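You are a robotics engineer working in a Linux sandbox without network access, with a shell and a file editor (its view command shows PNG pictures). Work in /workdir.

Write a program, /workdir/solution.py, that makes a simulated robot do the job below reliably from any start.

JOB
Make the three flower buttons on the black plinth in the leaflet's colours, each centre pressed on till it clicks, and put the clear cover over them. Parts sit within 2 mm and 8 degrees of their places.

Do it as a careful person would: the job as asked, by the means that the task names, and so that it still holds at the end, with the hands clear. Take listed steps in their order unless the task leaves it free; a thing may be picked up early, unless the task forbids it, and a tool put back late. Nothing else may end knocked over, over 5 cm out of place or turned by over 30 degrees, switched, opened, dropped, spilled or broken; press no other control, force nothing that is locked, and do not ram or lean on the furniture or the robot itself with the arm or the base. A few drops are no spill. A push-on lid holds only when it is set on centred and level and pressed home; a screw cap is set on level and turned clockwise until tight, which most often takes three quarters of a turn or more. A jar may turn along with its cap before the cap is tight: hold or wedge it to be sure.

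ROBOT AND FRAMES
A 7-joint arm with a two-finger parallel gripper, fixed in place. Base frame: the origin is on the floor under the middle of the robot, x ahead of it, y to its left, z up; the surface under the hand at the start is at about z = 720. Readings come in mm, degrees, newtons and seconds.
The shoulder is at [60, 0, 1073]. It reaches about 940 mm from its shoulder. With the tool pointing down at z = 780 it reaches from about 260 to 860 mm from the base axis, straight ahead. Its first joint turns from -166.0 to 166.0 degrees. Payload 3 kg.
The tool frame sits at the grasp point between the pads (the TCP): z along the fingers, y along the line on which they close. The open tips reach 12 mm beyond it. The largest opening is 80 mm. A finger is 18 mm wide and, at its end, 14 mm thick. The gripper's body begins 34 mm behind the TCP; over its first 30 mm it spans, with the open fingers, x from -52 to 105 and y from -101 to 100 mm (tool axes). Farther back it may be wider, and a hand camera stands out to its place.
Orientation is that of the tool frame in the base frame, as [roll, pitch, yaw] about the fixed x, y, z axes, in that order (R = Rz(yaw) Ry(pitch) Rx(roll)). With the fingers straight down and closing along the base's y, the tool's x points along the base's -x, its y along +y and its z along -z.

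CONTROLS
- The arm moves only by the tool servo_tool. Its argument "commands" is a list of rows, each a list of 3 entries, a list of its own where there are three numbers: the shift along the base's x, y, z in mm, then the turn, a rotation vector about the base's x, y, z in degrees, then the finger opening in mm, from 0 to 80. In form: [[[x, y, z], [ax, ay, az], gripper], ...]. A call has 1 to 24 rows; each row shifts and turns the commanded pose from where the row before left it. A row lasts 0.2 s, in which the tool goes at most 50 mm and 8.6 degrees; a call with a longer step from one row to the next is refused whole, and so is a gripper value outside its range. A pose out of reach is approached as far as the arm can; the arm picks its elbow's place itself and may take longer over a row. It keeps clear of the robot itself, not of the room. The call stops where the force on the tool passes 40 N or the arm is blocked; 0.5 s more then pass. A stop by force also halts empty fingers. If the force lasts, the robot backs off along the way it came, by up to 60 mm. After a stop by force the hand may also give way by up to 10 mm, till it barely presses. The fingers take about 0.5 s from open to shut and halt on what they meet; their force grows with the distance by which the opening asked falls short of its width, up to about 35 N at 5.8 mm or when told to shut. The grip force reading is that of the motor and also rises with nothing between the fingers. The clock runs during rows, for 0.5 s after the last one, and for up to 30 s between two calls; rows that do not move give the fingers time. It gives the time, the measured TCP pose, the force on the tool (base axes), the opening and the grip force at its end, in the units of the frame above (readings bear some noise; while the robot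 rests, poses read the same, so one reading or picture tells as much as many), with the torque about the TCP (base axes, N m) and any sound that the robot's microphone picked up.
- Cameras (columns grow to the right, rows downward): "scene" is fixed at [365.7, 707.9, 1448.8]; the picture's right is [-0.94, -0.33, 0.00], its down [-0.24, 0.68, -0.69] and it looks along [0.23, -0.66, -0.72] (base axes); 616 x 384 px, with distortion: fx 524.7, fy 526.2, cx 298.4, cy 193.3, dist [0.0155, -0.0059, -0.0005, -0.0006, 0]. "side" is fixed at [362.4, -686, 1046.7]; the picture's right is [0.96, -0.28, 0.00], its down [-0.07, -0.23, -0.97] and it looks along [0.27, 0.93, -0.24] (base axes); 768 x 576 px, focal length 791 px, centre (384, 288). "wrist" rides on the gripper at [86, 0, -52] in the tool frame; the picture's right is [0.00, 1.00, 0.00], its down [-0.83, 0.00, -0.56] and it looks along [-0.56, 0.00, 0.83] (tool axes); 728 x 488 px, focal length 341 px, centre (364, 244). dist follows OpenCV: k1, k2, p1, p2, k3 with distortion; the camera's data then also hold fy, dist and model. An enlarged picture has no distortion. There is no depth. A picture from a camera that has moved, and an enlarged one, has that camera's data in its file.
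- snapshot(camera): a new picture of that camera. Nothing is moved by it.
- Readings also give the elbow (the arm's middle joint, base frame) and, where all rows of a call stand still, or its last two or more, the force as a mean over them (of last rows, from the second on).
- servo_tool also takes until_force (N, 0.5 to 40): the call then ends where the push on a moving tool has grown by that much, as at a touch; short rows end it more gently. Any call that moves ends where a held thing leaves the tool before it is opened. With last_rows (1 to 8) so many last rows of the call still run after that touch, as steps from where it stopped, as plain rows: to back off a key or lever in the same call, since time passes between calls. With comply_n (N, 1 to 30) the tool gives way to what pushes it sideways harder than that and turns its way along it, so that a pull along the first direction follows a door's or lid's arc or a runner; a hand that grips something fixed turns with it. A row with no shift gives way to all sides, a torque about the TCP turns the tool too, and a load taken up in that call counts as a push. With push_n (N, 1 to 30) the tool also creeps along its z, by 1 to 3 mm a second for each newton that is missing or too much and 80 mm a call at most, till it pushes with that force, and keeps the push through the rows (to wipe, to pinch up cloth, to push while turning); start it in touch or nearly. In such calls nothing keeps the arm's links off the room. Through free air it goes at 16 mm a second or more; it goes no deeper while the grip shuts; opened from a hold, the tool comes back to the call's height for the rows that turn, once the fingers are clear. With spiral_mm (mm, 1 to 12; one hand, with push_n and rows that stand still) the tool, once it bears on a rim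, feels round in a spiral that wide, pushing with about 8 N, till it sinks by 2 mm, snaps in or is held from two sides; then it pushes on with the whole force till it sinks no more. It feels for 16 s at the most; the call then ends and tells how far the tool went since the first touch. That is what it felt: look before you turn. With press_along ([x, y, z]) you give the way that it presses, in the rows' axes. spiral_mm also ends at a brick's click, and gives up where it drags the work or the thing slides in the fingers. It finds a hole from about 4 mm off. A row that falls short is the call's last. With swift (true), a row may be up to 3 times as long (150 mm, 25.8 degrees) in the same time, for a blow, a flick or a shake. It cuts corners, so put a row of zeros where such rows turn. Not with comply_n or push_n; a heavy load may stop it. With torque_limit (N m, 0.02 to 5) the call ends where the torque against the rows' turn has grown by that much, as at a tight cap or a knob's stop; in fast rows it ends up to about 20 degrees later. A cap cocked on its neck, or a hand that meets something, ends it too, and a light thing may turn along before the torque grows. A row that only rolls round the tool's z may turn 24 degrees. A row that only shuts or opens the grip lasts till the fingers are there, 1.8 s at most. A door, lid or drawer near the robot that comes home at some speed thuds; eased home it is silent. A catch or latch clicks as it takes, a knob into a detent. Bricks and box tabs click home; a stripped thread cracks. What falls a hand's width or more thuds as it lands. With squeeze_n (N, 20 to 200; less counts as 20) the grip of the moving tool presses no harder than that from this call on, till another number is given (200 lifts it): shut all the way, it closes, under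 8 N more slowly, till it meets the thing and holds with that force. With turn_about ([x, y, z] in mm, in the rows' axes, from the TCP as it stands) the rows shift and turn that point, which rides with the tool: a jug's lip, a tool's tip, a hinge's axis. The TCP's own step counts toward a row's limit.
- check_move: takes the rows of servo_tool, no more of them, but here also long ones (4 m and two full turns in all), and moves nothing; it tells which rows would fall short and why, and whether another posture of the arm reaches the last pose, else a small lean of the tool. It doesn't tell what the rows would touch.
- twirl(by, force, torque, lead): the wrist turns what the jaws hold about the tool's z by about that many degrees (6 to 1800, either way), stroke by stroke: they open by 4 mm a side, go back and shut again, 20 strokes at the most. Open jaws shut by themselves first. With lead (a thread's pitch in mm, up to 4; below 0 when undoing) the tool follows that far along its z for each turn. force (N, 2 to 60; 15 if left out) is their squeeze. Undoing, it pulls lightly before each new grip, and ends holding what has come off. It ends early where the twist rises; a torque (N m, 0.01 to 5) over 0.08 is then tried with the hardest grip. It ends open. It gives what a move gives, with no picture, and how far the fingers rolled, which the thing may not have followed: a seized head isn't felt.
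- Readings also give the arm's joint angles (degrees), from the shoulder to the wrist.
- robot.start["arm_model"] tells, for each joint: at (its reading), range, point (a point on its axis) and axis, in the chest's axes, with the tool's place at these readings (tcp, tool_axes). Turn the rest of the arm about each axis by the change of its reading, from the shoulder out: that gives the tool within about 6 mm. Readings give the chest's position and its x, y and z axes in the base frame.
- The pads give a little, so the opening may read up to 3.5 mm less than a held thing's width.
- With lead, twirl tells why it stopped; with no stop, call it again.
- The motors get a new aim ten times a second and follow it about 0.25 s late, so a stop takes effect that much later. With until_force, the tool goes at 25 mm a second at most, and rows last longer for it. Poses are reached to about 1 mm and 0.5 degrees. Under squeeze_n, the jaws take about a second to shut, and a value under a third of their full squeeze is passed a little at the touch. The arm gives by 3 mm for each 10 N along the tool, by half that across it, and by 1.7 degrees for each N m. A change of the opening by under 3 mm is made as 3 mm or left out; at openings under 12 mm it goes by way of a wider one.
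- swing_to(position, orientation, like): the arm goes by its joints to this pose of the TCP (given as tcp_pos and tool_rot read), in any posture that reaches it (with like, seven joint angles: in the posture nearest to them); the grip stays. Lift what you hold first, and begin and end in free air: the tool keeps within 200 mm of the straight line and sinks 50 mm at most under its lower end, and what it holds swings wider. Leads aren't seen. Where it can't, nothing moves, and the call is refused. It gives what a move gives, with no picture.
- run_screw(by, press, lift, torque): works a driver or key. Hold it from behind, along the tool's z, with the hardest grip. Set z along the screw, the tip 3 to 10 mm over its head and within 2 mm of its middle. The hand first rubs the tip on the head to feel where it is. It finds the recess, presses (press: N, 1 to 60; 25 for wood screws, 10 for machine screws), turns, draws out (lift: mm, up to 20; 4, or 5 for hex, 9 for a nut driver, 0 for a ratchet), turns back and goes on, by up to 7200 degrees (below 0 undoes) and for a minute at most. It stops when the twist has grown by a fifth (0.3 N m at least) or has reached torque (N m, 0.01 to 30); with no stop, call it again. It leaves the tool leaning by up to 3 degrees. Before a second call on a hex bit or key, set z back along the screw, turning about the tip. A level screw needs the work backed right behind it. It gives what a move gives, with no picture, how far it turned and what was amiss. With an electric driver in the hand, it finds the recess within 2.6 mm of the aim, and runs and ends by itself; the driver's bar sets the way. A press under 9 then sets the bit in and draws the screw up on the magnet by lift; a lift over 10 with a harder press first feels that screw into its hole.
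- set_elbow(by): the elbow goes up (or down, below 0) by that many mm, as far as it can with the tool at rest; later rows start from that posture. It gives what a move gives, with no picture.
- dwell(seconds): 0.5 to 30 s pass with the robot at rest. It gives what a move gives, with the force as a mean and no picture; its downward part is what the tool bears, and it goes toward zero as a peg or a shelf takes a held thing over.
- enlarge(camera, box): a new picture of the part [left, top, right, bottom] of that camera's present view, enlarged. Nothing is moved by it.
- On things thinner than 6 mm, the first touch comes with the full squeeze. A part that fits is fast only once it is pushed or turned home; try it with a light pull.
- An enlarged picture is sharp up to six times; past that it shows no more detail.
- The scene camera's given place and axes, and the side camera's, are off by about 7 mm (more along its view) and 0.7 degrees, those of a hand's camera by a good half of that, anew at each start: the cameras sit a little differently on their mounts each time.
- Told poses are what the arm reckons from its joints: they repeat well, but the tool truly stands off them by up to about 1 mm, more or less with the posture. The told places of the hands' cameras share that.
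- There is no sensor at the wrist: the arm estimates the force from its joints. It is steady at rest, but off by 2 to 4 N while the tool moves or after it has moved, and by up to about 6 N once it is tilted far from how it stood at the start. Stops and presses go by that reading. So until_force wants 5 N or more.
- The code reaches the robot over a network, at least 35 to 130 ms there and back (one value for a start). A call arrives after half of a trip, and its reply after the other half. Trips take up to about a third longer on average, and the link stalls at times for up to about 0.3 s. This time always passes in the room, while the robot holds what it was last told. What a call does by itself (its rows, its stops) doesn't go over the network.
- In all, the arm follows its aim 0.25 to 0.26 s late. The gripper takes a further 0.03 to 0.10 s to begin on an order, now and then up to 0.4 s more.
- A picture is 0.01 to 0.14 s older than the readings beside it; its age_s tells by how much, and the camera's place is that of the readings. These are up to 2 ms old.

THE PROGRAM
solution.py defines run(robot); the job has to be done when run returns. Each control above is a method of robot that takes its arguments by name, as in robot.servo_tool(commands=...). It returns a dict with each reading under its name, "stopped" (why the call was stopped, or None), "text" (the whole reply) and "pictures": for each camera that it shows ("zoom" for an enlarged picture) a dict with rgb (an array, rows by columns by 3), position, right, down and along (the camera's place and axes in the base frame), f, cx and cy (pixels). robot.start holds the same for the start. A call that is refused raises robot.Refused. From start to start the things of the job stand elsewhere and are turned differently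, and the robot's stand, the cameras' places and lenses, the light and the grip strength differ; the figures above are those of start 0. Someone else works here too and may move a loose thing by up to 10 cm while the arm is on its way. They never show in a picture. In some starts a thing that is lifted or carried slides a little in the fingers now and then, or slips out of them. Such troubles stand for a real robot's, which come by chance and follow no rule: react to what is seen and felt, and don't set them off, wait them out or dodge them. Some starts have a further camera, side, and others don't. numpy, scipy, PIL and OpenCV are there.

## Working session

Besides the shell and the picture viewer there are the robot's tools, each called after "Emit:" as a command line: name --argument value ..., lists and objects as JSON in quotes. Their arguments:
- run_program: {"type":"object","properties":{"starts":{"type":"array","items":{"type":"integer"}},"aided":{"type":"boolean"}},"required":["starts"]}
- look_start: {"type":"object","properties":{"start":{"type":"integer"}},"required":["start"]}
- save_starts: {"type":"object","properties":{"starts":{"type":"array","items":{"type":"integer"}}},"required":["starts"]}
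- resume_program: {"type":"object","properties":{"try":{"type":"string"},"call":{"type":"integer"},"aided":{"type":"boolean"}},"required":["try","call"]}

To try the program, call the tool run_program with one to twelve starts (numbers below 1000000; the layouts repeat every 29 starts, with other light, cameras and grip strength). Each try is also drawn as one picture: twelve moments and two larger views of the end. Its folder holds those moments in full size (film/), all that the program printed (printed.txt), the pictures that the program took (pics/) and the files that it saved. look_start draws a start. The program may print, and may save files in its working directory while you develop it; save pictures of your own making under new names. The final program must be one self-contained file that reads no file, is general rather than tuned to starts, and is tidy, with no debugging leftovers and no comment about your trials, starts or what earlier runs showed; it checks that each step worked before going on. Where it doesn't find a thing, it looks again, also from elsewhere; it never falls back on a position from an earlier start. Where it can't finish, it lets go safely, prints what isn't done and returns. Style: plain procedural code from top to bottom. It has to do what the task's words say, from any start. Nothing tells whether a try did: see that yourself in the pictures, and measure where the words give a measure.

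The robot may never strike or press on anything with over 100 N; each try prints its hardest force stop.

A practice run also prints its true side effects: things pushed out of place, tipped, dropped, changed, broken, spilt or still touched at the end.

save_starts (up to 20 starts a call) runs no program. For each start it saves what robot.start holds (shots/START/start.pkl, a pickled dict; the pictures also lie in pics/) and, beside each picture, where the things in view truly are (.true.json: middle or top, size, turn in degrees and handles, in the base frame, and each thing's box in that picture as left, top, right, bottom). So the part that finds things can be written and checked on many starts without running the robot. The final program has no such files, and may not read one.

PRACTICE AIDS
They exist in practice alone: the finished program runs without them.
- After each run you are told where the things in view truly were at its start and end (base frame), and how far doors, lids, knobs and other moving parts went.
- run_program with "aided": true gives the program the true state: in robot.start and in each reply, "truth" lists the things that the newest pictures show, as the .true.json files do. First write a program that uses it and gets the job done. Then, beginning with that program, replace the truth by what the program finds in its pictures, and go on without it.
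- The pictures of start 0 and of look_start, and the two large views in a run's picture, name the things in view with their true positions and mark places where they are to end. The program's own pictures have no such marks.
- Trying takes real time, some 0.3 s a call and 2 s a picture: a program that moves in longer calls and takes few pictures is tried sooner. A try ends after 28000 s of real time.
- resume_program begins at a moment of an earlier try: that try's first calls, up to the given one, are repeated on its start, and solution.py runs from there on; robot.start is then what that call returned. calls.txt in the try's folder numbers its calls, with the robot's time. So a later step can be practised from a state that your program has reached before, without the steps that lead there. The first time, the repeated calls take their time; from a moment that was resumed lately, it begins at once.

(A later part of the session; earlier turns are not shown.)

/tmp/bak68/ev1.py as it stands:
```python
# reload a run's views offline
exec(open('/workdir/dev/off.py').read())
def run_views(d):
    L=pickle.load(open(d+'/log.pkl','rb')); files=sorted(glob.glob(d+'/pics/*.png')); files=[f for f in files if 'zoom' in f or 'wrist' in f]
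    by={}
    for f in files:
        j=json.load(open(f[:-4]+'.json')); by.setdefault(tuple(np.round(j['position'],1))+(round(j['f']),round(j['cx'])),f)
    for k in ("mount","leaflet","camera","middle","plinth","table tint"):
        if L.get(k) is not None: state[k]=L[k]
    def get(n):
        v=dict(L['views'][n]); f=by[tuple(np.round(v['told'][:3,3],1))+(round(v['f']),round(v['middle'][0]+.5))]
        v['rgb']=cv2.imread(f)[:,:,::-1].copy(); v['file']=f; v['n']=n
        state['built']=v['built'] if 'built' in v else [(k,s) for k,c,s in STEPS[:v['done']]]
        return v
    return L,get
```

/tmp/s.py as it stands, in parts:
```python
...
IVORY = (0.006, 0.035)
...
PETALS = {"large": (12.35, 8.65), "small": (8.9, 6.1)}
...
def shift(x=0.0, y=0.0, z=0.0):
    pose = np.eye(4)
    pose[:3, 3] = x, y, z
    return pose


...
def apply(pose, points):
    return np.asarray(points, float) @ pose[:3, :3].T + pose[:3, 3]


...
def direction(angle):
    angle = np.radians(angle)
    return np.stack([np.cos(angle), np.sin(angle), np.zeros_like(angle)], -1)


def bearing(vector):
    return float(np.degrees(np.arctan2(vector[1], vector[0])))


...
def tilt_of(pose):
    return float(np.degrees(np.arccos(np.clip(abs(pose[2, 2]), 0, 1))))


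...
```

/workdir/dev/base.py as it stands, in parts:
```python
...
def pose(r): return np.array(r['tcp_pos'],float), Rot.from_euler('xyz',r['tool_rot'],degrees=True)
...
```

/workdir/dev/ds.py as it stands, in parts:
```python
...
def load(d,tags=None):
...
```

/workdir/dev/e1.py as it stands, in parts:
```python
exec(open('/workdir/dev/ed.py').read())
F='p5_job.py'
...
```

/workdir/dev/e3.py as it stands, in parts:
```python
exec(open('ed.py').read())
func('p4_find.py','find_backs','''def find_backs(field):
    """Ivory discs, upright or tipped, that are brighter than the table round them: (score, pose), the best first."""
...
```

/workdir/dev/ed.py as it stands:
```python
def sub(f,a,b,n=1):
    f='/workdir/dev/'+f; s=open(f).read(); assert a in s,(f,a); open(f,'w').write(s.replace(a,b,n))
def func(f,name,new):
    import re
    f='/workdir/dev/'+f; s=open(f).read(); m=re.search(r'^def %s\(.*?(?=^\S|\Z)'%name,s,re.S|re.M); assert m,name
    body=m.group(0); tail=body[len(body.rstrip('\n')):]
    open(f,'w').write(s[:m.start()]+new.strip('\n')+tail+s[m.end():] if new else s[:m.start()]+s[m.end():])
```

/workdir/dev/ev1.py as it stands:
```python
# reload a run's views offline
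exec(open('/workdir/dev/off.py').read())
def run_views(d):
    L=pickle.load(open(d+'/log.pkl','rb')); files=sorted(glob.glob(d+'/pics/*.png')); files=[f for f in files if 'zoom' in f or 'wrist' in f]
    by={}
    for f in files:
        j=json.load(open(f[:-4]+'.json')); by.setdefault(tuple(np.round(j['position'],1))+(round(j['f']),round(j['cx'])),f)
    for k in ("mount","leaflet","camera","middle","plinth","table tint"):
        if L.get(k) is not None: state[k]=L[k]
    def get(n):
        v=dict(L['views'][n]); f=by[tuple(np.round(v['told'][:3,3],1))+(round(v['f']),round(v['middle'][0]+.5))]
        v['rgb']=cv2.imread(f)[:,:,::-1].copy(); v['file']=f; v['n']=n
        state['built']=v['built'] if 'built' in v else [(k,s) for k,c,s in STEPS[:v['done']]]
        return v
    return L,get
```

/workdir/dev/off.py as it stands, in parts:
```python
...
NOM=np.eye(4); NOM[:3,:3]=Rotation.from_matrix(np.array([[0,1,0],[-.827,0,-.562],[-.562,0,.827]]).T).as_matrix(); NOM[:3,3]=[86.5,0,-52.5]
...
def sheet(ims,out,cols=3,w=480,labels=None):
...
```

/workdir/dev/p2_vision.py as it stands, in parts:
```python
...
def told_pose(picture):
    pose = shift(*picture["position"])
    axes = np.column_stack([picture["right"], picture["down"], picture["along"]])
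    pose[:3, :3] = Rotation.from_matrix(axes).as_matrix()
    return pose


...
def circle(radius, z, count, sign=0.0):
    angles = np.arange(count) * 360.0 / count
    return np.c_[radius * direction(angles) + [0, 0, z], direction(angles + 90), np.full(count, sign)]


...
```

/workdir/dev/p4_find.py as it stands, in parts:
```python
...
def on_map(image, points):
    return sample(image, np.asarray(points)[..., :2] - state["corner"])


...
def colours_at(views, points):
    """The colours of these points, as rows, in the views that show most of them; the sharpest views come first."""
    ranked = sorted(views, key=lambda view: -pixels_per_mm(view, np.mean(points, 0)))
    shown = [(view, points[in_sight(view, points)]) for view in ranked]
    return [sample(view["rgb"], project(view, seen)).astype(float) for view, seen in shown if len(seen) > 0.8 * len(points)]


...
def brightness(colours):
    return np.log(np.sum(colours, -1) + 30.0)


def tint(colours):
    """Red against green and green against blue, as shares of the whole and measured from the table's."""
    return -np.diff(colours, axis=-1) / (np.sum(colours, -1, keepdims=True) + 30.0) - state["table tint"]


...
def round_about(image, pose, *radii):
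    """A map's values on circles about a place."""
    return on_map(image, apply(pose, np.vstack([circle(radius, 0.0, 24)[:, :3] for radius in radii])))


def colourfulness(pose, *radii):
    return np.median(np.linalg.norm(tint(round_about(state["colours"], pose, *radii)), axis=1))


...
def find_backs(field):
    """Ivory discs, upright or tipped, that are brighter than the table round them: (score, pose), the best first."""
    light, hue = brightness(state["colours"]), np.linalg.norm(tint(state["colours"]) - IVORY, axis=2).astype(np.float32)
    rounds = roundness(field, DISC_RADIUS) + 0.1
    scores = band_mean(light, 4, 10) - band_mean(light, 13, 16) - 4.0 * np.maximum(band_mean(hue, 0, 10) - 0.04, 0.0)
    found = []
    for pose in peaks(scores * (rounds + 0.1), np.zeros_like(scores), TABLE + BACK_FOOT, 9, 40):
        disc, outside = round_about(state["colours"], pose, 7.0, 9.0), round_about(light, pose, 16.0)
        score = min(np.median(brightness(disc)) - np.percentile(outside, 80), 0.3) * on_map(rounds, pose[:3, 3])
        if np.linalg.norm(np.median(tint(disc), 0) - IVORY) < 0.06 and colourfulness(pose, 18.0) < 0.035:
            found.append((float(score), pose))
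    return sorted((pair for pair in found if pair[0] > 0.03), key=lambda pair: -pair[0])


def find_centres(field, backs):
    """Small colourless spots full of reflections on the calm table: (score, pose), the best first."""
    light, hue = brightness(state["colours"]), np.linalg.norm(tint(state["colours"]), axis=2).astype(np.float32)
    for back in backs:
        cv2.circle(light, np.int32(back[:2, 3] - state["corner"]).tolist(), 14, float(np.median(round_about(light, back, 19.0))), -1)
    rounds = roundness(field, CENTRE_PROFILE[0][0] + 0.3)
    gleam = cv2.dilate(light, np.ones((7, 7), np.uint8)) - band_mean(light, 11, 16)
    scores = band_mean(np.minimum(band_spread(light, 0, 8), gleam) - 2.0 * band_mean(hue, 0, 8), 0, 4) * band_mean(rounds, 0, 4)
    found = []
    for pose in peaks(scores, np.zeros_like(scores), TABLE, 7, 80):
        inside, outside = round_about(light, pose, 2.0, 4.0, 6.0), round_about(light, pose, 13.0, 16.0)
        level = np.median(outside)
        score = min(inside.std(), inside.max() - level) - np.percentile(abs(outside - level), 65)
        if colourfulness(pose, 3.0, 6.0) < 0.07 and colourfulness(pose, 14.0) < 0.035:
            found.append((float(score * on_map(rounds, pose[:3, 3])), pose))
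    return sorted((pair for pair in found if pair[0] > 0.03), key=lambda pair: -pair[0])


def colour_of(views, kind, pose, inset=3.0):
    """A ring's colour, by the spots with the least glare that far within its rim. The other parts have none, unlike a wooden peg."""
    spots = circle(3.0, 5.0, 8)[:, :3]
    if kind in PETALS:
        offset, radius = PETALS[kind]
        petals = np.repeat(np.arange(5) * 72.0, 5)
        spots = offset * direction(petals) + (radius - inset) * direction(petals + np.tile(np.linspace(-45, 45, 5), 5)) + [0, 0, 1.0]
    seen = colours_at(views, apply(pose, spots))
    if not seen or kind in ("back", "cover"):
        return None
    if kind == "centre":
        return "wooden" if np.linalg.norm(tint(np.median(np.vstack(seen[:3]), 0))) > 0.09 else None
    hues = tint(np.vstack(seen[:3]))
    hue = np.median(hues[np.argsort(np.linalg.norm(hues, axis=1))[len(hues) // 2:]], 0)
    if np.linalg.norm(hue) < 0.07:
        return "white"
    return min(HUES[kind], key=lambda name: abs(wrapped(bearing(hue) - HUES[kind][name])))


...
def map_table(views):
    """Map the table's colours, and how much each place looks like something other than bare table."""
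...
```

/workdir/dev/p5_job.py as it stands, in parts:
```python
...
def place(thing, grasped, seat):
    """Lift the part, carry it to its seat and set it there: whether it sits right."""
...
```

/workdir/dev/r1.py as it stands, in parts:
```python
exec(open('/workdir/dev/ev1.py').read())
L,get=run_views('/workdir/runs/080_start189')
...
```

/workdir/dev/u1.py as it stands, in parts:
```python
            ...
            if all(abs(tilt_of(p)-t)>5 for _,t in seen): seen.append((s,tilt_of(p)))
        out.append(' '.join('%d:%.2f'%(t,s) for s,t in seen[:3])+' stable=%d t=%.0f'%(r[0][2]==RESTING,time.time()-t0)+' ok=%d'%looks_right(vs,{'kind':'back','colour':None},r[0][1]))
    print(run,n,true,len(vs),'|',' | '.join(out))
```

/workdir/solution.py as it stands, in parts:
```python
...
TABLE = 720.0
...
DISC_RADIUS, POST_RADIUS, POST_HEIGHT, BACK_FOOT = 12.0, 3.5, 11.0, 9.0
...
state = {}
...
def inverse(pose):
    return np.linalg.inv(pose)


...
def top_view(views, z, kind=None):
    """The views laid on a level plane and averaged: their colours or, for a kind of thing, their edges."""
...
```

```bash
cd /workdir/dev; sed -n 278,405p p5_job.py
```

```text
    held[0:3:2, 3] = (inverse(state["tool"]) @ thing["pose"])[0:3:2, 3]
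    state["load"] = apply(held, corners_of(kind))
    state["things"] = [other for other in state["things"] if other is not thing]
    return held


def pick(thing, views, floor=-np.inf):
    """Take hold of the part as it is to be set, with the fingertips over a floor: its pose in the tool frame, or None."""
    plan, width = plan_grasp(thing), GRIPS[thing["kind"]][0]

    def aim(thing):
        tool = grasp_pose(thing, *plan)
        return shift(z=max(floor - lowest_tip(tool, width), 0.0)) @ tool

    if plan is None and thing["kind"] == "cover":
        draw_nearer(thing)
    return plan and grasp(thing, views, aim, width)


def leave(thing, pose):
    """Open the hand and go up, and remember that the part lies somehow near this pose, or near where it was lost."""
    thing.update(pose=pose if holding() else shift(*state["dropped"]), fallen=True)
    state["things"].insert(0, thing)
    let_go()
    rise(HOVER, 10.0)


def set_down(thing, held, pose):
    """Put the held part down in this pose."""
    tool = pose @ inverse(held)
    if holding() and travel(shift(z=20.0) @ tool):
        lower(tool)
    leave(thing, pose)


# ---------------------------------------------------------------- freeing a fallen part and turning it over

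# At the last pitch the hand camera keeps the part off the table. Only a ring, which has to pass the upright, is let go so.
PITCHES = (0.0, 14.0, -11.0, 28.0, -22.0, 42.0, -33.0, 53.0, -52.0)


def crowding(spot, radius):
    """A cost for anything but bare table within the radius of a spot."""
    room = min(distance_to([[*spot[:2], TABLE + 10.0]], *obstacle) for obstacle in obstacles())
    return max(radius - room, 0.0) / 5.0 + 30.0 * round_about(state["clutter"], shift(*spot), 0.0, 0.3 * radius, 0.6 * radius).mean()


def put_aside(thing, held, pitch=None):
    """Put the held part down on bare table: level, or with the tool at this pitch."""
    pitch = -bearing(-held[2::-2, 2]) if pitch is None else pitch
    rise(12.0, 4.0)
    options, hand = [], np.vstack([BODY_POINTS, finger_points(state["width"]), state["load"]])
    for x, y in product(np.arange(-150.0, 151.0, 50.0), repeat=2):
        spot = state["middle"] + [x, y, 0]
        crowded = crowding(spot, 70.0)
        for heading in range(0, 360, 30):
            tool = pitched(heading, pitch, spot)
            tool = shift(z=TABLE + 1.0 - apply(tool, hand)[:, 2].min()) @ tool
            cost = crowded + apart(tool, state["tool"]) / 100.0 + max(60.0 - spare_reach(tool), 0.0) / 10.0
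            options.append((cost, tool, {**thing, "pose": tool @ held}, tool @ held))
    pose = best_option(options, state["width"] + 7.0)
    set_down(thing, held, thing["pose"] if pose is None else pose)


def drag_clear(thing):
    """Slide a part that lies too near to other things into the open, or a leaning cover downhill, with the shut fingertips on its top."""
    points, options = apply(thing["pose"], corners_of(thing["kind"])), []
    ways, length, band, doubt = direction(np.arange(0.0, 360.0, 15.0)), 45.0, 1.5, 2.5
    if thing["kind"] == "cover":
        ways, length, band, doubt = [unit(thing["pose"][:3, 2] * [1, 1, 0])], 22.0, 20.0, 6.0
    top = points[points[:, 2] > points[:, 2].max() - band].mean(0)
    for way in ways:
        cost = sum(crowding(thing["pose"][:3, 3] + distance * way, 30.0) for distance in (10.0, 25.0, 40.0, 55.0))
        for heading, ahead in product(range(0, 360, 15), (0.0, 5.0)):
            tool = tool_pose(top + [0, 0, TIP] + ahead * way, heading)
            options.append((cost + ahead / 2 + 0.1 * max(40.0 - spare_reach(shift(*length * way) @ tool), 0.0), tool, thing, (tool, way)))
    tool, way = best_option(options, 0.0) or (None, None)
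    if tool is not None and travel(shift(z=HOVER) @ tool, 0.0):
        if -4.5 < lower(shift(z=-6.0) @ tool, 3.0) - 6.0 < doubt:
            move(shift(*length * way) @ state["tool"], step=3.0, push_n=6.0, press_along=[0.0, 0.0, -1.0])
        else:
            state["blocked"].append(tool)
        rise(HOVER)


def span_of(thing, heading):
    """The part's width for fingers with this heading, and the middle between the two places where they meet it."""
    kind = thing["kind"]
    profile = CENTRE_PROFILE if kind == "centre" else DISC_PROFILE + SHANK_PROFILE + POST_PROFILE
    points = apply(thing["pose"], ring_outline(np.array([0, 0, 1000.0]), kind)[:, :3] if kind in PETALS else revolved(profile))
    across = points @ direction(heading + 90.0)
    return np.ptp(across), (points[across < across.min() + 0.2].mean(0) + points[across > across.max() - 0.2].mean(0)) / 2


def rim_grasp_pose(thing, heading, pitch):
    """The tool with its pads' lower corner across the part's rim and the fingertips just over what it lies on."""
    (width, middle), floor = span_of(thing, heading), apply(thing["pose"], corners_of(thing["kind"]))[:, 2].min()
    inset = min(middle[2] - floor + 0.5, 6.0)
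    tool = pitched(heading, pitch, middle) @ shift((9.0 - inset) * np.clip(pitch / 40.0, -1.0, 1.0), 0, inset - TIP)
    return shift(z=max(min(floor + 1.5, middle[2] - 2.0) - lowest_tip(tool, width), 0.0)) @ tool


def turn_over(thing, views):
    """Take a part that lies the wrong way up, and put it on bare table turned as far toward upright as the hand can lean."""
    kind, axis, options = thing["kind"], thing["pose"][:3, 2], []
    first = bearing(thing["pose"][:3, 0] if abs(axis[2]) > 0.96 else axis)
    for plan in product(first + np.arange(0.0, 360.0, 36.0 if kind in PETALS else 18.0), PITCHES[:-1]):
        tool = rim_grasp_pose(thing, *plan)
        upward = [(pitched(plan[0], pitch) @ inverse(tool))[2, :3] @ axis for pitch in (PITCHES if kind in PETALS else PITCHES[:-1])]
        slants = np.degrees(np.arccos(np.clip(upward, -1.0, 0.75 if kind in PETALS else 0.96)))
        options.append((slants.min() / (1.5 if kind in PETALS else 4.0), tool, thing, (plan, PITCHES[np.argmin(slants)])))
    plan, pitch = best_option(options, span_of(thing, first)[0] + GRIPS[kind][1]) or (None, None)
    held = plan and grasp(thing, views, lambda thing: rim_grasp_pose(thing, *plan), span_of(thing, plan[0])[0])
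    if held is None:
        return
    state["turned"].append((kind, thing["colour"]))
    put_aside(thing, held, pitch)


# ---------------------------------------------------------------- setting the parts

# Per kind: how far over its seat it first meets its guide, and the height over the plinth that the fingertips keep there.
ENTRY = {"back": 6.0, "large": 11.0, "small": 8.0, "centre": 5.0, "cover": 6.0}
FLOOR = {"back": 3.5, "large": 0.7, "small": 6.7, "centre": 9.5, "cover": 0.0}
NEAR = 2.5
IN_HAND = {"back": (1.5, 0.5, 1.5, 1.0, 6.0, 1.0), "large": (1.0, 0.5, 1.5, 2.0, 5.0, 2.0), "small": (1.0, 0.5, 1.5, 2.0, 5.0, 2.0),
           "centre": (1.0, 0.3, 0.5, 0.3, 0.5, 0.3), "cover": (2.0, 0.3, 1.0, 0.2, 2.0, 0.2)}
```

```bash
cd /workdir/dev; mkdir -p maps2; cat > r2.py <<'E'
exec(open('/workdir/dev/ev1.py').read())
cv2.setNumThreads(1)
part=int(sys.argv[1]); seen={}
for d in sorted(glob.glob('/workdir/runs/0*_start*')):
    if int(os.path.basename(d)[:3])>=26 and os.path.exists(d+'/log.pkl') and os.path.exists(d+'/pics/003_wrist.png') or (os.path.exists(d+'/log.pkl') and int(os.path.basename(d)[:3])>=26 and glob.glob(d+'/map_00*.jpg')): seen[int(d.split('start')[1])]=d
for i,(n,d) in enumerate(sorted(seen.items())):
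    if i%2!=part or os.path.exists('maps2/%d.pkl'%n): continue
    try:
        L,get=run_views(d)
        if not L.get('truths') or not glob.glob(d+'/map_00*.jpg'): print(n,'no truth'); continue
        end=int(sorted(glob.glob(d+'/map_0*.jpg'))[0][-8:-4])
        ks=[k for k in sorted(L['views']) if k<=end]
        state['corner']=np.round(state['middle'][:2])-450
        V=[get(k) for k in ks]
        for v in V: v['pose']=v['told']@state['mount']; v['tool']=v['told']@inverse(state['camera'])
        T=[t for c,tr in L['truths'] if c<=end+12 for t in tr]
        T=list({(t['name'],*t['centre'][:2]):t for t in T}.values())
        M={'colours':top_view(V,TABLE+7.),'back':top_view(V,TABLE+BACK_FOOT,'back'),'centre':top_view(V,TABLE+5.,'centre')}
        pickle.dump({'dir':d,'ks':ks,'T':T,'M':{k:v.astype(np.float16) for k,v in M.items()},'middle':state['middle'],'leaflet':state['leaflet']},open('maps2/%d.pkl'%n,'wb'))
    except Exception as e: print(n,'ERR',repr(e)[:80])
E
(OMP_NUM_THREADS=1 python3 r2.py 0 > r2_0.out 2>&1 &  OMP_NUM_THREADS=1 python3 r2.py 1 > r2_1.out 2>&1; wait); cat r2_?.out | head -30; ls maps2 | wc -l
```

```text
48 no truth
49 no truth
124
```

```bash
cd /workdir/dev; cat > ds2.py <<'E'
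exec(open('/workdir/dev/ev1.py').read())
cv2.setNumThreads(1)
NS=sorted(int(f[:-4]) for f in os.listdir('/workdir/dev/maps2'))
def prep2(n):
    l=pickle.load(open('/workdir/dev/maps2/%d.pkl'%n,'rb')); l['M']={k:v.astype(np.float32) for k,v in l['M'].items()}
    state.update(middle=l['middle'],corner=np.round(l['middle'][:2])-450,leaflet=l['leaflet'],misses=[],built=[])
    global top_view
    keep=top_view; top_view=lambda *a: l['M']['colours']
    try: map_table(None)
    finally: top_view=keep
    return l
def crop(p,s=60): return cv2.getRectSubPix(state['colours'].astype(np.uint8),(s,s),tuple((np.array(p[:2],float)-state['corner']).tolist()))
E
cat > r3.py <<'E'
exec(open('/workdir/dev/ds2.py').read())
ims=[];labs=[];rows=[]
for n in NS:
    l=prep2(n)
    ims.append(state['colours'].astype(np.uint8)); labs.append('%d %.2f %.2f'%(n,*state['table tint']))
    for t in l['T']:
        if t['name'] in('button centre','button back'):
            p=shift(*t['centre'][:2],720); c='centre' in t['name']
            disc=round_about(state['colours'],p,7.,9.)
            rows.append((c,n,colourfulness(p,3.,6.) if c else np.linalg.norm(np.median(tint(disc),0)-IVORY),colourfulness(p,14. if c else 18.)))
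R=np.array(rows,float)
for c in (0,1):
    r=R[R[:,0]==c]; print('centre' if c else 'back',len(r))
    for k in (2,3):
        o=np.argsort(-r[:,k])[:22]; print('  ',['%d:%.3f'%(r[i,1],r[i,k]) for i in o])
sheet(ims[-66:],'m.png',11,170,labs[-66:])
E
python3 r3.py
```

```text
back 407
   ['91:0.203', '91:0.150', '91:0.134', '82:0.099', '82:0.066', '82:0.065', '54:0.048', '68:0.047', '153:0.046', '181:0.043', '104:0.041', '172:0.041', '172:0.041', '153:0.041', '132:0.041', '153:0.041', '98:0.039', '150:0.039', '68:0.038', '132:0.038', '150:0.036', '85:0.036']
   ['82:0.108', '91:0.099', '91:0.097', '91:0.095', '82:0.085', '82:0.059', '64:0.031', '107:0.029', '107:0.027', '142:0.026', '75:0.025', '105:0.024', '105:0.024', '189:0.022', '117:0.021', '30:0.020', '142:0.019', '75:0.019', '30:0.019', '78:0.019', '59:0.018', '33:0.018']
centre 372
   ['84:0.210', '84:0.200', '82:0.100', '82:0.084', '82:0.080', '84:0.058', '149:0.036', '36:0.036', '189:0.035', '109:0.034', '189:0.034', '101:0.034', '157:0.033', '42:0.033', '36:0.033', '44:0.032', '36:0.032', '189:0.032', '78:0.031', '185:0.031', '97:0.031', '74:0.031']
   ['84:0.137', '82:0.108', '82:0.098', '82:0.089', '84:0.084', '189:0.044', '189:0.042', '84:0.040', '189:0.038', '107:0.031', '117:0.026', '87:0.025', '96:0.023', '142:0.022', '31:0.020', '130:0.020', '78:0.019', '123:0.018', '124:0.018', '58:0.017', '37:0.017', '31:0.017']
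```

View /workdir/dev/m.png

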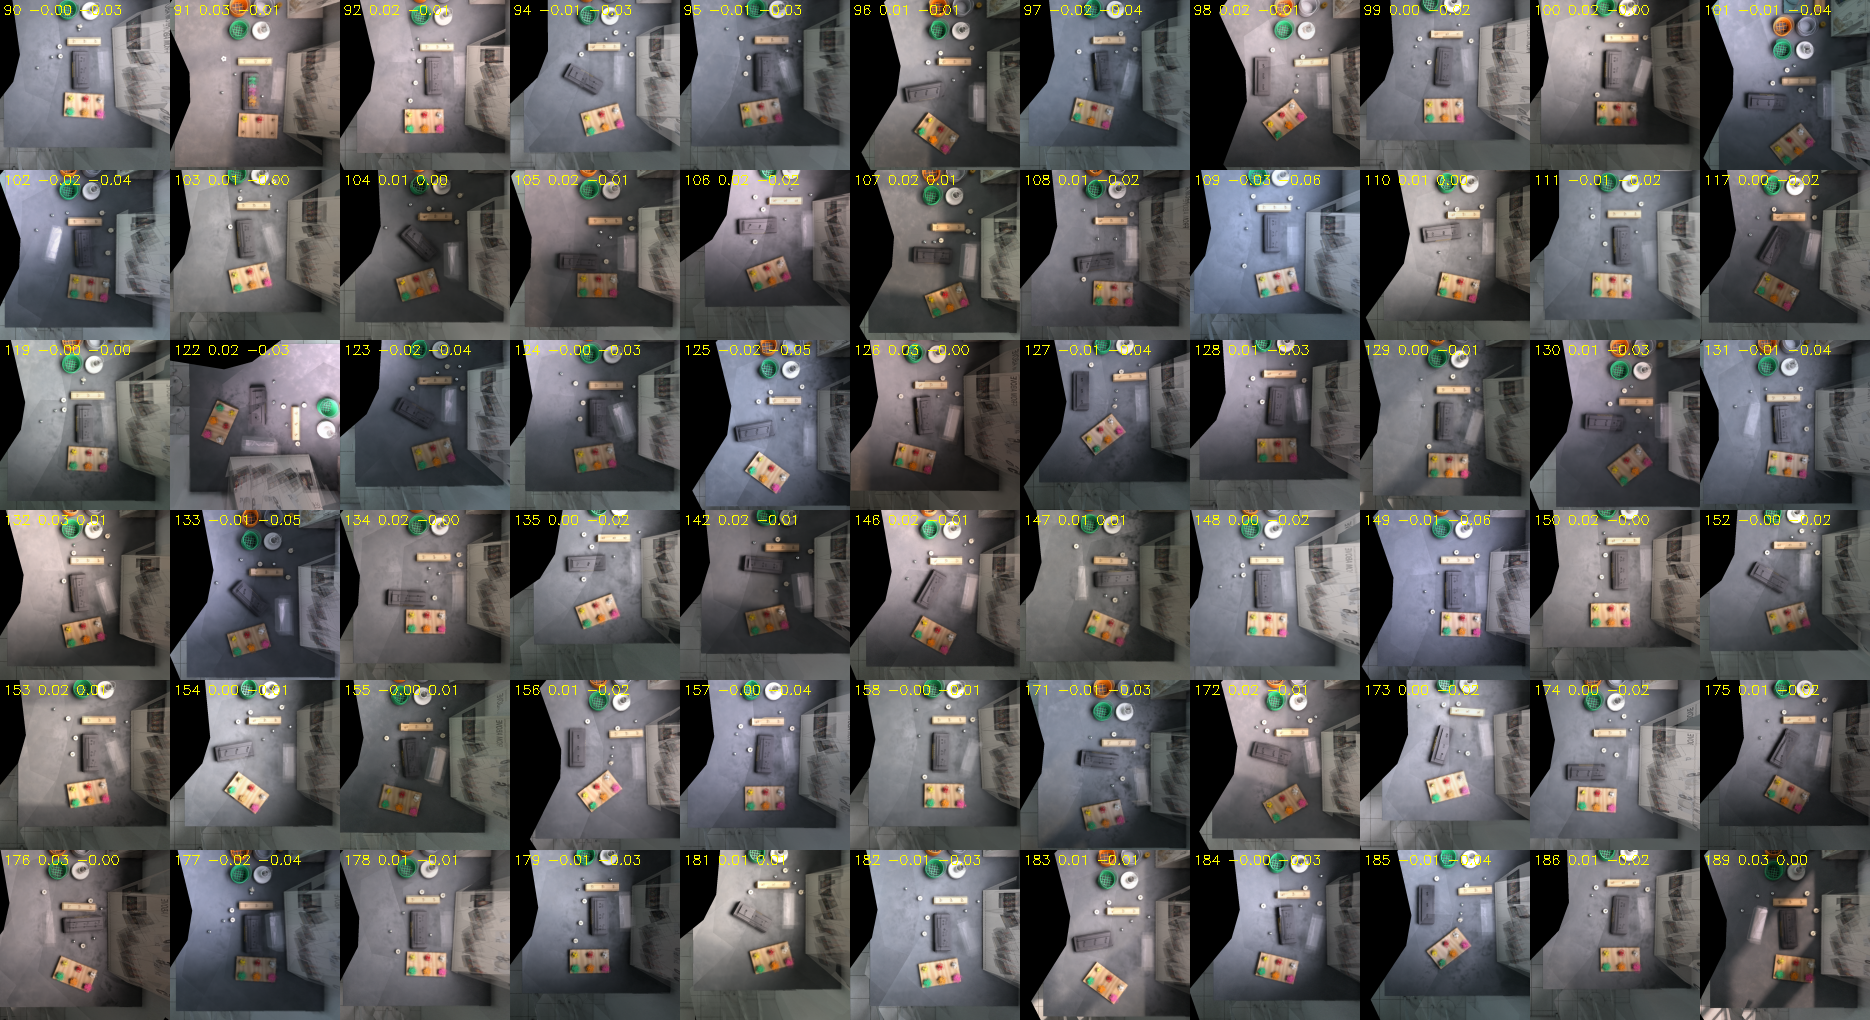

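```bash
cd /workdir/dev; grep -n "tint\|IVORY\|HUES" p1_geom.py p2_vision.py p3_motion.py p5_job.py; cat > r4.py <<'E'
exec(open('/workdir/dev/ds2.py').read())
SH=np.array(eval(sys.argv[1])); part=sys.argv[2:] and int(sys.argv[2])
out={'back':[0,0,0,[]],'centre':[0,0,0,[]]}
_tv=top_view
for n in NS[part::2] if sys.argv[2:] else NS:
    if n in(82,84,91): continue
    l=pickle.load(open('/workdir/dev/maps2/%d.pkl'%n,'rb')); M={k:v.astype(np.float32) for k,v in l['M'].items()}
    state.update(middle=l['middle'],corner=np.round(l['middle'][:2])-450,leaflet=l['leaflet'],misses=[],built=[])
    C=M['colours']
    if SH.any():
        # stripes of other light over 40% of the table
        y,x=np.mgrid[:900,:900]; m=cv2.GaussianBlur(np.float32(((x+y*0.7+n*37)%330)<130),(0,0),5)[...,None]
        C=C*(1+m*(SH-1))
    top_view=lambda *a:np.float32(C)
    map_table(None)
    B=find_backs(M['back']); Cn=find_centres(M['centre'],[p for _,p in B[:3]])
    for kind,f in(('back',B),('centre',Cn)):
        T=np.array([t['centre'][:2] for t in l['T'] if t['name']=='button '+kind])
        ok=[np.linalg.norm(T-P[:2,3],axis=1).min()<9 for _,P in f]
        o=out[kind]; o[0]+=sum(ok[:3]); o[1]+=sum(ok); o[2]+=len(ok)-sum(ok)
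        if sum(ok[:3])<3: o[3].append('%d:%s'%(n,''.join('FT'[int(k)] for k in ok[:7])))
for k,o in out.items(): print(sys.argv[1],k,'top3',o[0],'all',o[1],'false',o[2],*o[3][:14])
E
export OMP_NUM_THREADS=1; (python3 r4.py '[0,0,0]' > a.out & python3 r4.py '[0.62,0.70,0.78]' > b.out; wait); cat a.out b.out
```

```text
p1_geom.py:36:IVORY = (0.006, 0.035)
p1_geom.py:37:HUES = {"large": {"orange": 45.0, "pink": -25.0, "green": 160.0}, "small": {"yellow": 80.0, "red": 0.0}}
[0,0,0] back top3 363 all 363 false 63
[0,0,0] centre top3 360 all 360 false 87 189:
[0.62,0.70,0.78] back top3 254 all 254 false 95 30:TTFFF 32: 34:TT 35:TT 36:TT 37:TFFF 38:TTF 39:TTF 40:TTF 41:TTF 43:TTFF 44:TT 45:TT 46:TT
[0.62,0.70,0.78] centre top3 240 all 241 false 82 30:TFTF 32:TFTF 33:F 35:TT 36:TTF 39: 41:T 42:T 43:TF 44:TF 47: 51:TF 52:TT 53:F
```

```bash
cd /workdir/dev; mkdir -p bak80; cp p[1-5]_*.py bak80/; cat > e.py <<'E'
exec(open('/workdir/dev/ed.py').read())
f='p4_find.py'
sub(f,'''    return np.median(np.linalg.norm(tint(round_about(state["colours"], pose, *radii)), axis=1))''',
'''    return np.median(np.linalg.norm(round_about(state["tints"], pose, *radii), axis=1))''')
sub(f,'''np.linalg.norm(tint(state["colours"]) - IVORY, axis=2).astype(np.float32)''','''np.linalg.norm(state["tints"] - IVORY, axis=2).astype(np.float32)''')
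sub(f,'''        disc, outside = round_about(state["colours"], pose, 7.0, 9.0), round_about(light, pose, 16.0)
        score = min(np.median(brightness(disc)) - np.percentile(outside, 80), 0.3) * on_map(rounds, pose[:3, 3])
        if np.linalg.norm(np.median(tint(disc), 0) - IVORY) < 0.06 and colourfulness(pose, 18.0) < 0.035:''',
'''        disc, outside = round_about(light, pose, 7.0, 9.0), round_about(light, pose, 16.0)
        score = min(np.median(disc) - np.percentile(outside, 80), 0.3) * on_map(rounds, pose[:3, 3])
        shade = np.median(round_about(state["tints"], pose, 7.0, 9.0), 0)
        if np.linalg.norm(shade - IVORY) < 0.06 and colourfulness(pose, 18.0) < 0.035:''')
sub(f,'''np.linalg.norm(tint(state["colours"]), axis=2).astype(np.float32)
    for back''','''np.linalg.norm(state["tints"], axis=2)
    for back''')
func(f,'map_table','''def prevailing(image, scale, size):
    """The median of a map's values round each place."""
    return (cv2.medianBlur(np.uint8(np.clip(128.5 + scale * image, 0, 255)), size) - np.float32(128.0)) / scale


def map_table(views):
    """Map the table's colours, and how much each place looks like something other than bare table."""
    state["colours"], state["table tint"] = top_view(views, TABLE + 7.0), 0.0
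    state["table tint"] = np.median(tint(state["colours"][250:-250, 250:-250]).reshape(-1, 2), 0)
    # Sun and shade tint the table differently, so a place's tint is measured from that of the bare table near it.
    tints, light = np.float32(tint(state["colours"])), brightness(state["colours"])
    bare = tints * (np.linalg.norm(tints, axis=2, keepdims=True) < 0.085)
    state["tints"] = tints - np.dstack([prevailing(bare[..., index], 1000.0, 71) for index in (0, 1)])
    odd = np.maximum(np.linalg.norm(state["tints"], axis=2) / 0.1, (light - 4.0 - prevailing(light - 4.0, 36.0, 121)) / 0.5)
    state["clutter"] = cv2.GaussianBlur(np.float32(np.clip(1.5 * odd - 0.5, 0.0, 1.0)), (0, 0), 2.5)
''')
E
python3 e.py; cat ed.py; export OMP_NUM_THREADS=1; (python3 r4.py '[0,0,0]' > a.out & python3 r4.py '[0.62,0.70,0.78]' > b.out; wait); cat a.out b.out
```

```text
def sub(f,a,b,n=1):
    f='/workdir/dev/'+f; s=open(f).read(); assert a in s,(f,a); open(f,'w').write(s.replace(a,b,n))
def func(f,name,new):
    import re
    f='/workdir/dev/'+f; s=open(f).read(); m=re.search(r'^def %s\(.*?(?=^\S|\Z)'%name,s,re.S|re.M); assert m,name
    body=m.group(0); tail=body[len(body.rstrip('\n')):]
    open(f,'w').write(s[:m.start()]+new.strip('\n')+tail+s[m.end():] if new else s[:m.start()]+s[m.end():])
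[0,0,0] back top3 363 all 363 false 72
[0,0,0] centre top3 363 all 363 false 102
[0.62,0.70,0.78] back top3 362 all 363 false 139 106:TTFT
[0.62,0.70,0.78] centre top3 360 all 361 false 110 42:TT 102:TTFF 146:TTFFT
```

```bash
cd /workdir/dev; cat > r5.py <<'E'
exec(open('/workdir/dev/off.py').read())
d='/workdir/runs/079_start189'
F=sorted([f for f in glob.glob(d+'/pics/*.png') if 'zoom' in f],key=lambda f:int(os.path.basename(f).split('_')[0]))
print(len(F), open(d+'/calls.txt').read().split('\n')[-2])
rows=[]
for f in F:
    j=json.load(open(f[:-4]+'.json')); tool=told_pose(j)@inverse(NOM); rows.append((f,tool[:3,3]))
low=[(f,p) for f,p in rows if p[2]<790 and p[1]>100]
print([(os.path.basename(f).split('_')[0],*np.round(p).astype(int).tolist()) for f,p in low])
low=low[-12:]
sheet([cv2.imread(f)[:,:,::-1].copy() for f,p in low],'m.png',4,400,[os.path.basename(f) for f,p in low])
E
python3 r5.py
```

```text
789 2739 6693.2 s servo_tool
[('126', 734, 237, 783), ('149', 809, 246, 782), ('171', 658, 230, 782), ('196', 817, 178, 785), ('218', 667, 160, 785), ('239', 742, 168, 783), ('1116', 733, 238, 780), ('1607', 542, 178, 763), ('1673', 591, 127, 765)]
```

View /workdir/dev/m.png

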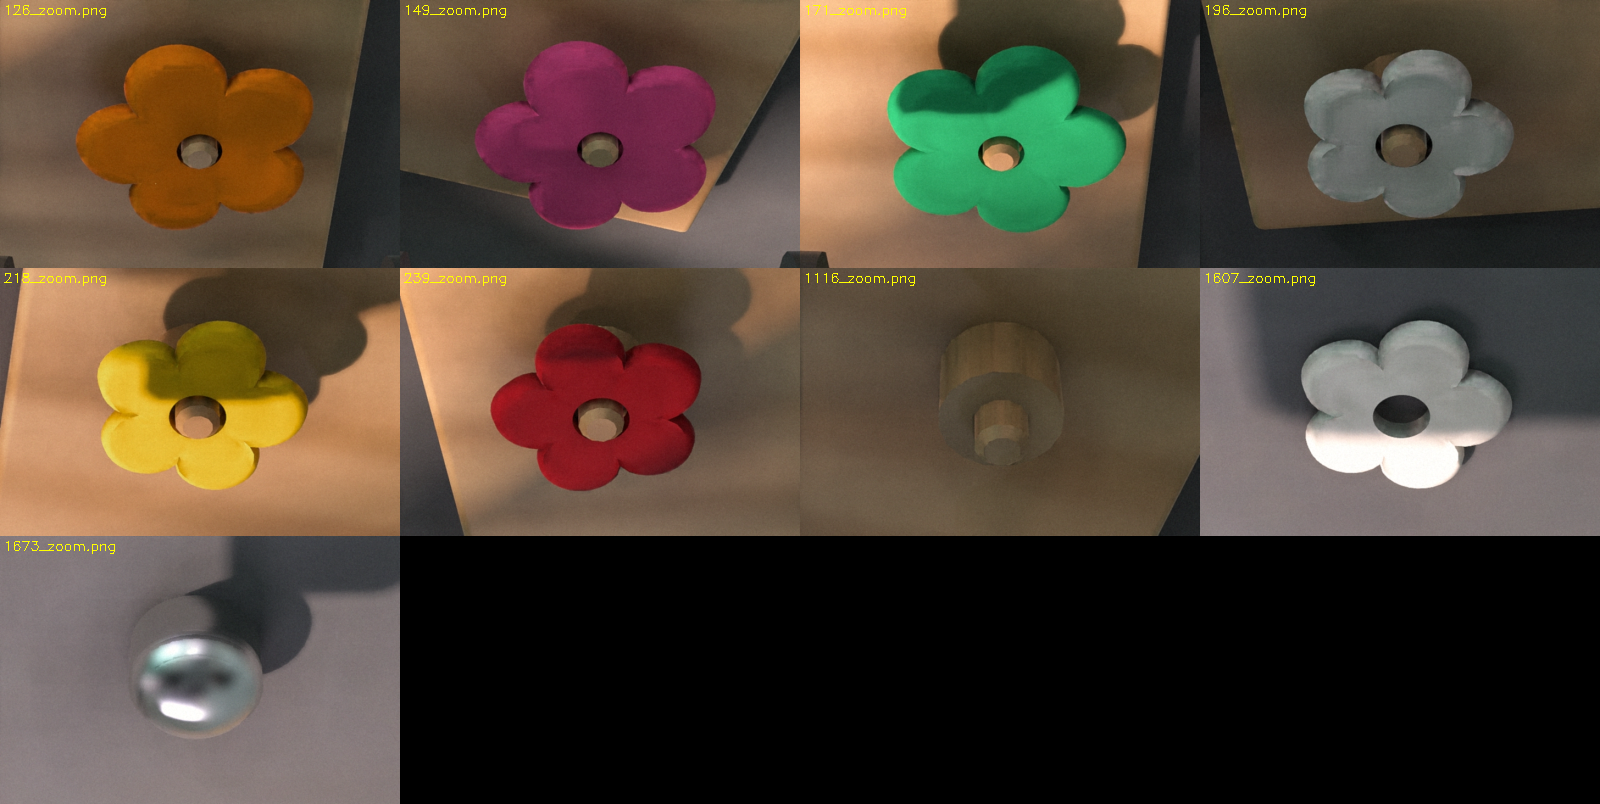

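```bash
cd /workdir/dev; cat > r6.py <<'E'
exec(open('/workdir/dev/ev1.py').read())
cv2.setNumThreads(1)
part=int(sys.argv[1]); rows=[]
D=[d for d in sorted(glob.glob('/workdir/runs/0*_start*')) if int(os.path.basename(d)[:3])>=30 and os.path.exists(d+'/log.pkl')]
for d in D[part::2]:
    try: L,get=run_views(d)
    except Exception as e: continue
    if not L.get('fits') or not L.get('truths') or L.get('table tint') is None: continue
    for who,kind,score,pose,ns in L['fits']:
        if who!='looks_right' or kind not in('centre','small','large') or score<0.3: continue
        try: v=get(ns[-1])
        except Exception: continue
        T=[t for c,tr in L['truths'] if ns[-1]-3<=c<=ns[-1]+1 for t in tr]
        near=sorted(T,key=lambda t:np.linalg.norm(np.array(t['centre'])-pose[:3,3]-pose[:3,2]*(5 if kind=='centre' else 1.5)))
        name=near[0]['name'] if near and np.linalg.norm(np.array(near[0]['centre'])-pose[:3,3])<9 else '?'
        def at(spots):
            s=colours_at([v],apply(pose,spots)); return s[0] if s else None
        r=dict(run=os.path.basename(d),n=ns[-1],kind=kind,name=name,z=pose[2,3],tilt=tilt_of(pose),score=score,tt=np.array(state['table tint']))
        if kind=='centre':
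            r['old']=at(circle(3.,5.,8)[:,:3]); r['wide']=at(np.vstack([circle(q,z,12)[:,:3] for q,z in((2.,5.),(4.,5.),(5.5,5.),(3.,8.),(3.,2.))]))
        else:
            offset,radius=PETALS[kind]; petals=np.repeat(np.arange(5)*72.,5)
            for key,inset in(('rim',1.3),('mid',3.)): r[key]=at(offset*direction(petals)+(radius-inset)*direction(petals+np.tile(np.linspace(-45,45,5),5))+[0,0,1.])
            r['peg']=at(circle(1.3,4.,8)[:,:3]); r['board']=at(circle(offset+radius+3,0.,24)[:,:3])
        rows.append(r)
pickle.dump(rows,open('r6_%d.pkl'%part,'wb')); print(len(rows))
E
export OMP_NUM_THREADS=1; (python3 r6.py 0 & python3 r6.py 1; wait); cat > r7.py <<'E'
exec(open('/workdir/dev/off.py').read())
R=pickle.load(open('r6_0.pkl','rb'))+pickle.load(open('r6_1.pkl','rb'))
import collections; print(collections.Counter((r['kind'],r['name']) for r in R))
def pc(x): return np.round(np.percentile(x,[0,1,5,50,95,99,100],axis=0).T,3).tolist()
def T(r,c): state['table tint']=r['tt']; return tint(c)
for lab,S,key in(('centre table',[r for r in R if r['name']=='button centre' and r['z']<724+8*(r['tilt']>30) and r['old'] is not None],'old'),('centre high',[r for r in R if r['name']=='button centre' and r['z']>=724+8*(r['tilt']>30) and r['old'] is not None],'old'),('peg',[r for r in R if r['kind']!='centre' and abs(r['z']-741)<2.5 and r['peg'] is not None],'peg'),('board',[r for r in R if r['kind']!='centre' and abs(r['z']-741)<2.5 and r['board'] is not None],'board')):
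    t=np.array([T(r,np.median(r[key],0)) for r in S]); print(lab,len(S)); print('  norm',pc(np.linalg.norm(t,axis=1))); print('  sum',pc(t.sum(1))); print('  g-b',pc(t[:,1]))
    if key=='old': print('  spread',pc([brightness(r['wide']).std() for r in S if r['wide'] is not None]))
for name in sorted({r['name'] for r in R if 'petal' in r['name']}):
  for key in('rim','mid'):
    H=[]
    for r in R:
        if r['name']==name and r['kind']!='centre' and r[key] is not None:
            h=T(r,r[key]); H.append(np.median(h[np.argsort(np.linalg.norm(h,axis=1))[len(h)//2:]],0))
    H=np.array(H); print(name,key,len(H),'norm',pc(np.linalg.norm(H,axis=1)),'hue',np.round(pc([bearing(h) for h in H])).tolist())
E
python3 r7.py
```

```text
1107
1326
Counter({('centre', 'button centre'): 475, ('small', 'small white petal ring'): 335, ('small', 'small red petal ring'): 281, ('small', '?'): 258, ('small', 'small yellow petal ring'): 223, ('large', 'large orange petal ring'): 222, ('large', 'large green petal ring'): 220, ('large', 'large pink petal ring'): 193, ('large', 'small white petal ring'): 53, ('large', 'small red petal ring'): 52, ('large', 'button back'): 35, ('centre', '?'): 31, ('large', '?'): 30, ('large', 'small yellow petal ring'): 14, ('small', 'thumb nut'): 6, ('small', 'button back'): 2, ('centre', 'large pink petal ring'): 1, ('small', 'sieve lid'): 1, ('centre', 'sieve lid'): 1})
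centre table 426
  norm [0.001, 0.002, 0.005, 0.018, 0.035, 0.043, 0.049]
  sum [-0.028, -0.025, -0.015, -0.002, 0.008, 0.013, 0.026]
  g-b [-0.005, -0.002, 0.002, 0.011, 0.021, 0.025, 0.028]
  spread [0.07, 0.141, 0.181, 0.306, 0.384, 0.4, 0.576]
centre high 49
  norm [0.007, 0.007, 0.008, 0.019, 0.044, 0.053, 0.06]
  sum [-0.037, -0.033, -0.028, -0.008, 0.009, 0.013, 0.014]
  g-b [-0.001, 0.0, 0.002, 0.01, 0.019, 0.029, 0.029]
  spread [0.179, 0.18, 0.19, 0.276, 0.365, 0.378, 0.384]
peg 855
  norm [0.003, 0.015, 0.076, 0.116, 0.149, 0.37, 0.531]
  sum [-0.183, -0.124, 0.08, 0.161, 0.199, 0.433, 0.646]
  g-b [-0.115, -0.003, 0.053, 0.092, 0.117, 0.163, 0.299]
board 855
  norm [0.004, 0.007, 0.052, 0.11, 0.134, 0.263, 0.488]
  sum [-0.174, -0.112, 0.014, 0.153, 0.185, 0.197, 0.634]
  g-b [-0.013, -0.001, 0.019, 0.084, 0.106, 0.131, 0.18]
large green petal ring rim 220 norm [0.367, 0.368, 0.379, 0.411, 0.435, 0.448, 0.449] hue [150.0, 151.0, 151.0, 153.0, 154.0, 155.0, 156.0]
large green petal ring mid 220 norm [0.367, 0.369, 0.373, 0.398, 0.432, 0.441, 0.449] hue [150.0, 151.0, 152.0, 153.0, 154.0, 155.0, 156.0]
large orange petal ring rim 222 norm [0.196, 0.215, 0.279, 0.408, 0.425, 0.43, 0.433] hue [41.0, 41.0, 44.0, 48.0, 55.0, 61.0, 69.0]
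large orange petal ring mid 222 norm [0.165, 0.188, 0.202, 0.385, 0.421, 0.428, 0.431] hue [40.0, 41.0, 44.0, 48.0, 59.0, 65.0, 74.0]
large pink petal ring rim 193 norm [0.196, 0.272, 0.315, 0.337, 0.352, 0.359, 0.373] hue [-28.0, -24.0, -23.0, -21.0, -19.0, -18.0, -15.0]
large pink petal ring mid 193 norm [0.121, 0.171, 0.263, 0.327, 0.345, 0.353, 0.359] hue [-34.0, -30.0, -27.0, -21.0, -20.0, -19.0, -18.0]
small red petal ring rim 333 norm [0.303, 0.385, 0.403, 0.505, 0.549, 0.559, 0.593] hue [-5.0, -4.0, -3.0, -2.0, 153.0, 154.0, 156.0]
small red petal ring mid 333 norm [0.319, 0.354, 0.371, 0.484, 0.543, 0.563, 0.6] hue [-5.0, -4.0, -3.0, -2.0, 154.0, 155.0, 158.0]
small white petal ring rim 388 norm [0.014, 0.015, 0.018, 0.027, 0.415, 0.422, 0.426] hue [40.0, 44.0, 47.0, 85.0, 170.0, 171.0, 175.0]
small white petal ring mid 388 norm [0.009, 0.013, 0.016, 0.026, 0.362, 0.413, 0.423] hue [39.0, 45.0, 47.0, 85.0, 170.0, 171.0, 175.0]
small yellow petal ring rim 237 norm [0.082, 0.109, 0.246, 0.397, 0.421, 0.432, 0.435] hue [-27.0, -25.0, -21.0, 79.0, 86.0, 94.0, 97.0]
small yellow petal ring mid 237 norm [0.066, 0.09, 0.149, 0.383, 0.416, 0.428, 0.433] hue [-37.0, -32.0, -22.0, 79.0, 91.0, 96.0, 99.0]
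```

```bash
cd /workdir/dev; cat > r8.py <<'E'
exec(open('/workdir/dev/off.py').read())
R=pickle.load(open('r6_0.pkl','rb'))+pickle.load(open('r6_1.pkl','rb'))
def pc(x): return np.round(np.percentile(x,[0,1,5,50,95,99,100],axis=0).T,3).tolist()
def T(r,c): state['table tint']=r['tt']; return tint(c)
for name in('small white petal ring','small yellow petal ring'):
  for key in('rim','mid'):
    H=[];N=[]
    for r in R:
        if r['name']==name and r['kind']=='small' and r[key] is not None and r['score']>0.5:
            h=T(r,r[key]); H.append(np.median(h[np.argsort(np.linalg.norm(h,axis=1))[len(h)//2:]],0)); N.append(r['run']+':%d'%r['n'])
    H=np.array(H); print(name,key,len(H),pc(H))
    o=np.argsort(np.linalg.norm(H,axis=1)*(-1 if 'white' in name else 1))[:5]; print('   ',[(N[i],np.round(H[i],3).tolist()) for i in o])
state['table tint']=0
for f,box in(('1116',(150,170,60)),('1673',(195,150,45))):
    im=cv2.imread('/workdir/runs/079_start189/pics/%s_zoom.png'%f)[:,:,::-1].astype(float); s=im.shape[1]/400; x,y=(200*s,box[1]*s) if f=='1116' else (box[0]*s,box[1]*s)
    c=im[int(y-30*s):int(y+20*s),int(x-30*s):int(x+30*s)].reshape(-1,3); print(f,np.median(c,0),np.round(tint(np.median(c,0)),3),brightness(c).std())
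E
python3 r8.py
```

```text
small white petal ring rim 330 [[-0.047, -0.033, -0.031, 0.001, 0.013, 0.018, 0.019], [0.002, 0.003, 0.006, 0.022, 0.037, 0.044, 0.048]]
    [('064_start125:152', [0.016, 0.048]), ('080_start189:172', [-0.047, 0.016]), ('030_start44:252', [0.012, 0.045]), ('035_start44:206', [0.013, 0.044]), ('035_start44:230', [0.013, 0.044])]
small white petal ring mid 330 [[-0.045, -0.033, -0.031, 0.001, 0.012, 0.019, 0.019], [0.002, 0.003, 0.006, 0.021, 0.035, 0.044, 0.048]]
    [('064_start125:152', [0.013, 0.048]), ('080_start189:172', [-0.045, 0.014]), ('030_start44:252', [0.012, 0.045]), ('035_start44:230', [0.013, 0.044]), ('035_start44:206', [0.011, 0.044])]
small yellow petal ring rim 220 [[-0.019, -0.009, 0.016, 0.076, 0.092, 0.103, 0.283], [-0.116, 0.084, 0.246, 0.391, 0.415, 0.426, 0.431]]
    [('073_start173:381', [-0.01, 0.081]), ('034_start56:1179', [-0.01, 0.098]), ('036_start60:235', [-0.007, 0.139]), ('034_start56:1177', [-0.007, 0.196]), ('034_start56:1175', [-0.001, 0.206])]
small yellow petal ring mid 220 [[-0.02, -0.01, -0.004, 0.07, 0.091, 0.097, 0.271], [-0.115, 0.065, 0.182, 0.38, 0.409, 0.424, 0.429]]
    [('034_start56:1179', [-0.01, 0.065]), ('073_start173:381', [-0.01, 0.066]), ('036_start60:235', [-0.007, 0.086]), ('034_start56:1177', [-0.01, 0.097]), ('073_start173:377', [-0.01, 0.103])]
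1116 [91. 75. 54.] [0.06 0.08] 0.124849594265288
1673 [91. 95. 97.] [-0.01 -0.01] 0.345109152172993
```

```bash
cd /workdir/dev; cat > e.py <<'E'
exec(open('/workdir/dev/ed.py').read())
f='p4_find.py'
sub(f,'''"wooden" if np.linalg.norm(tint(np.median(np.vstack(seen[:3]), 0))) > 0.09 else None''','''"wooden" if tint(np.median(np.vstack(seen[:3]), 0)).sum() > 0.06 else None''')
sub(f,'''    if np.linalg.norm(hue) < 0.07:''','''    if np.linalg.norm(hue * [0.6, 1.0]) < 0.07:''')
E
python3 e.py; ./build.sh debug; cat build.sh
```

```text
2094 ../solution.py
#!/bin/bash
cd /workdir/dev
case $1 in
 aided) cat p1_*.py p2_*.py p3_*.py aided.py p5_*.py debug.py > ../solution.py;;
 debug) cat p[1-5]_*.py debug.py > ../solution.py;;
 final) cat p[1-5]_*.py > ../solution.py;;
esac
[ -n "$2" ] && cat $2 >> ../solution.py
python3 -m py_compile ../solution.py && wc -l ../solution.py
```

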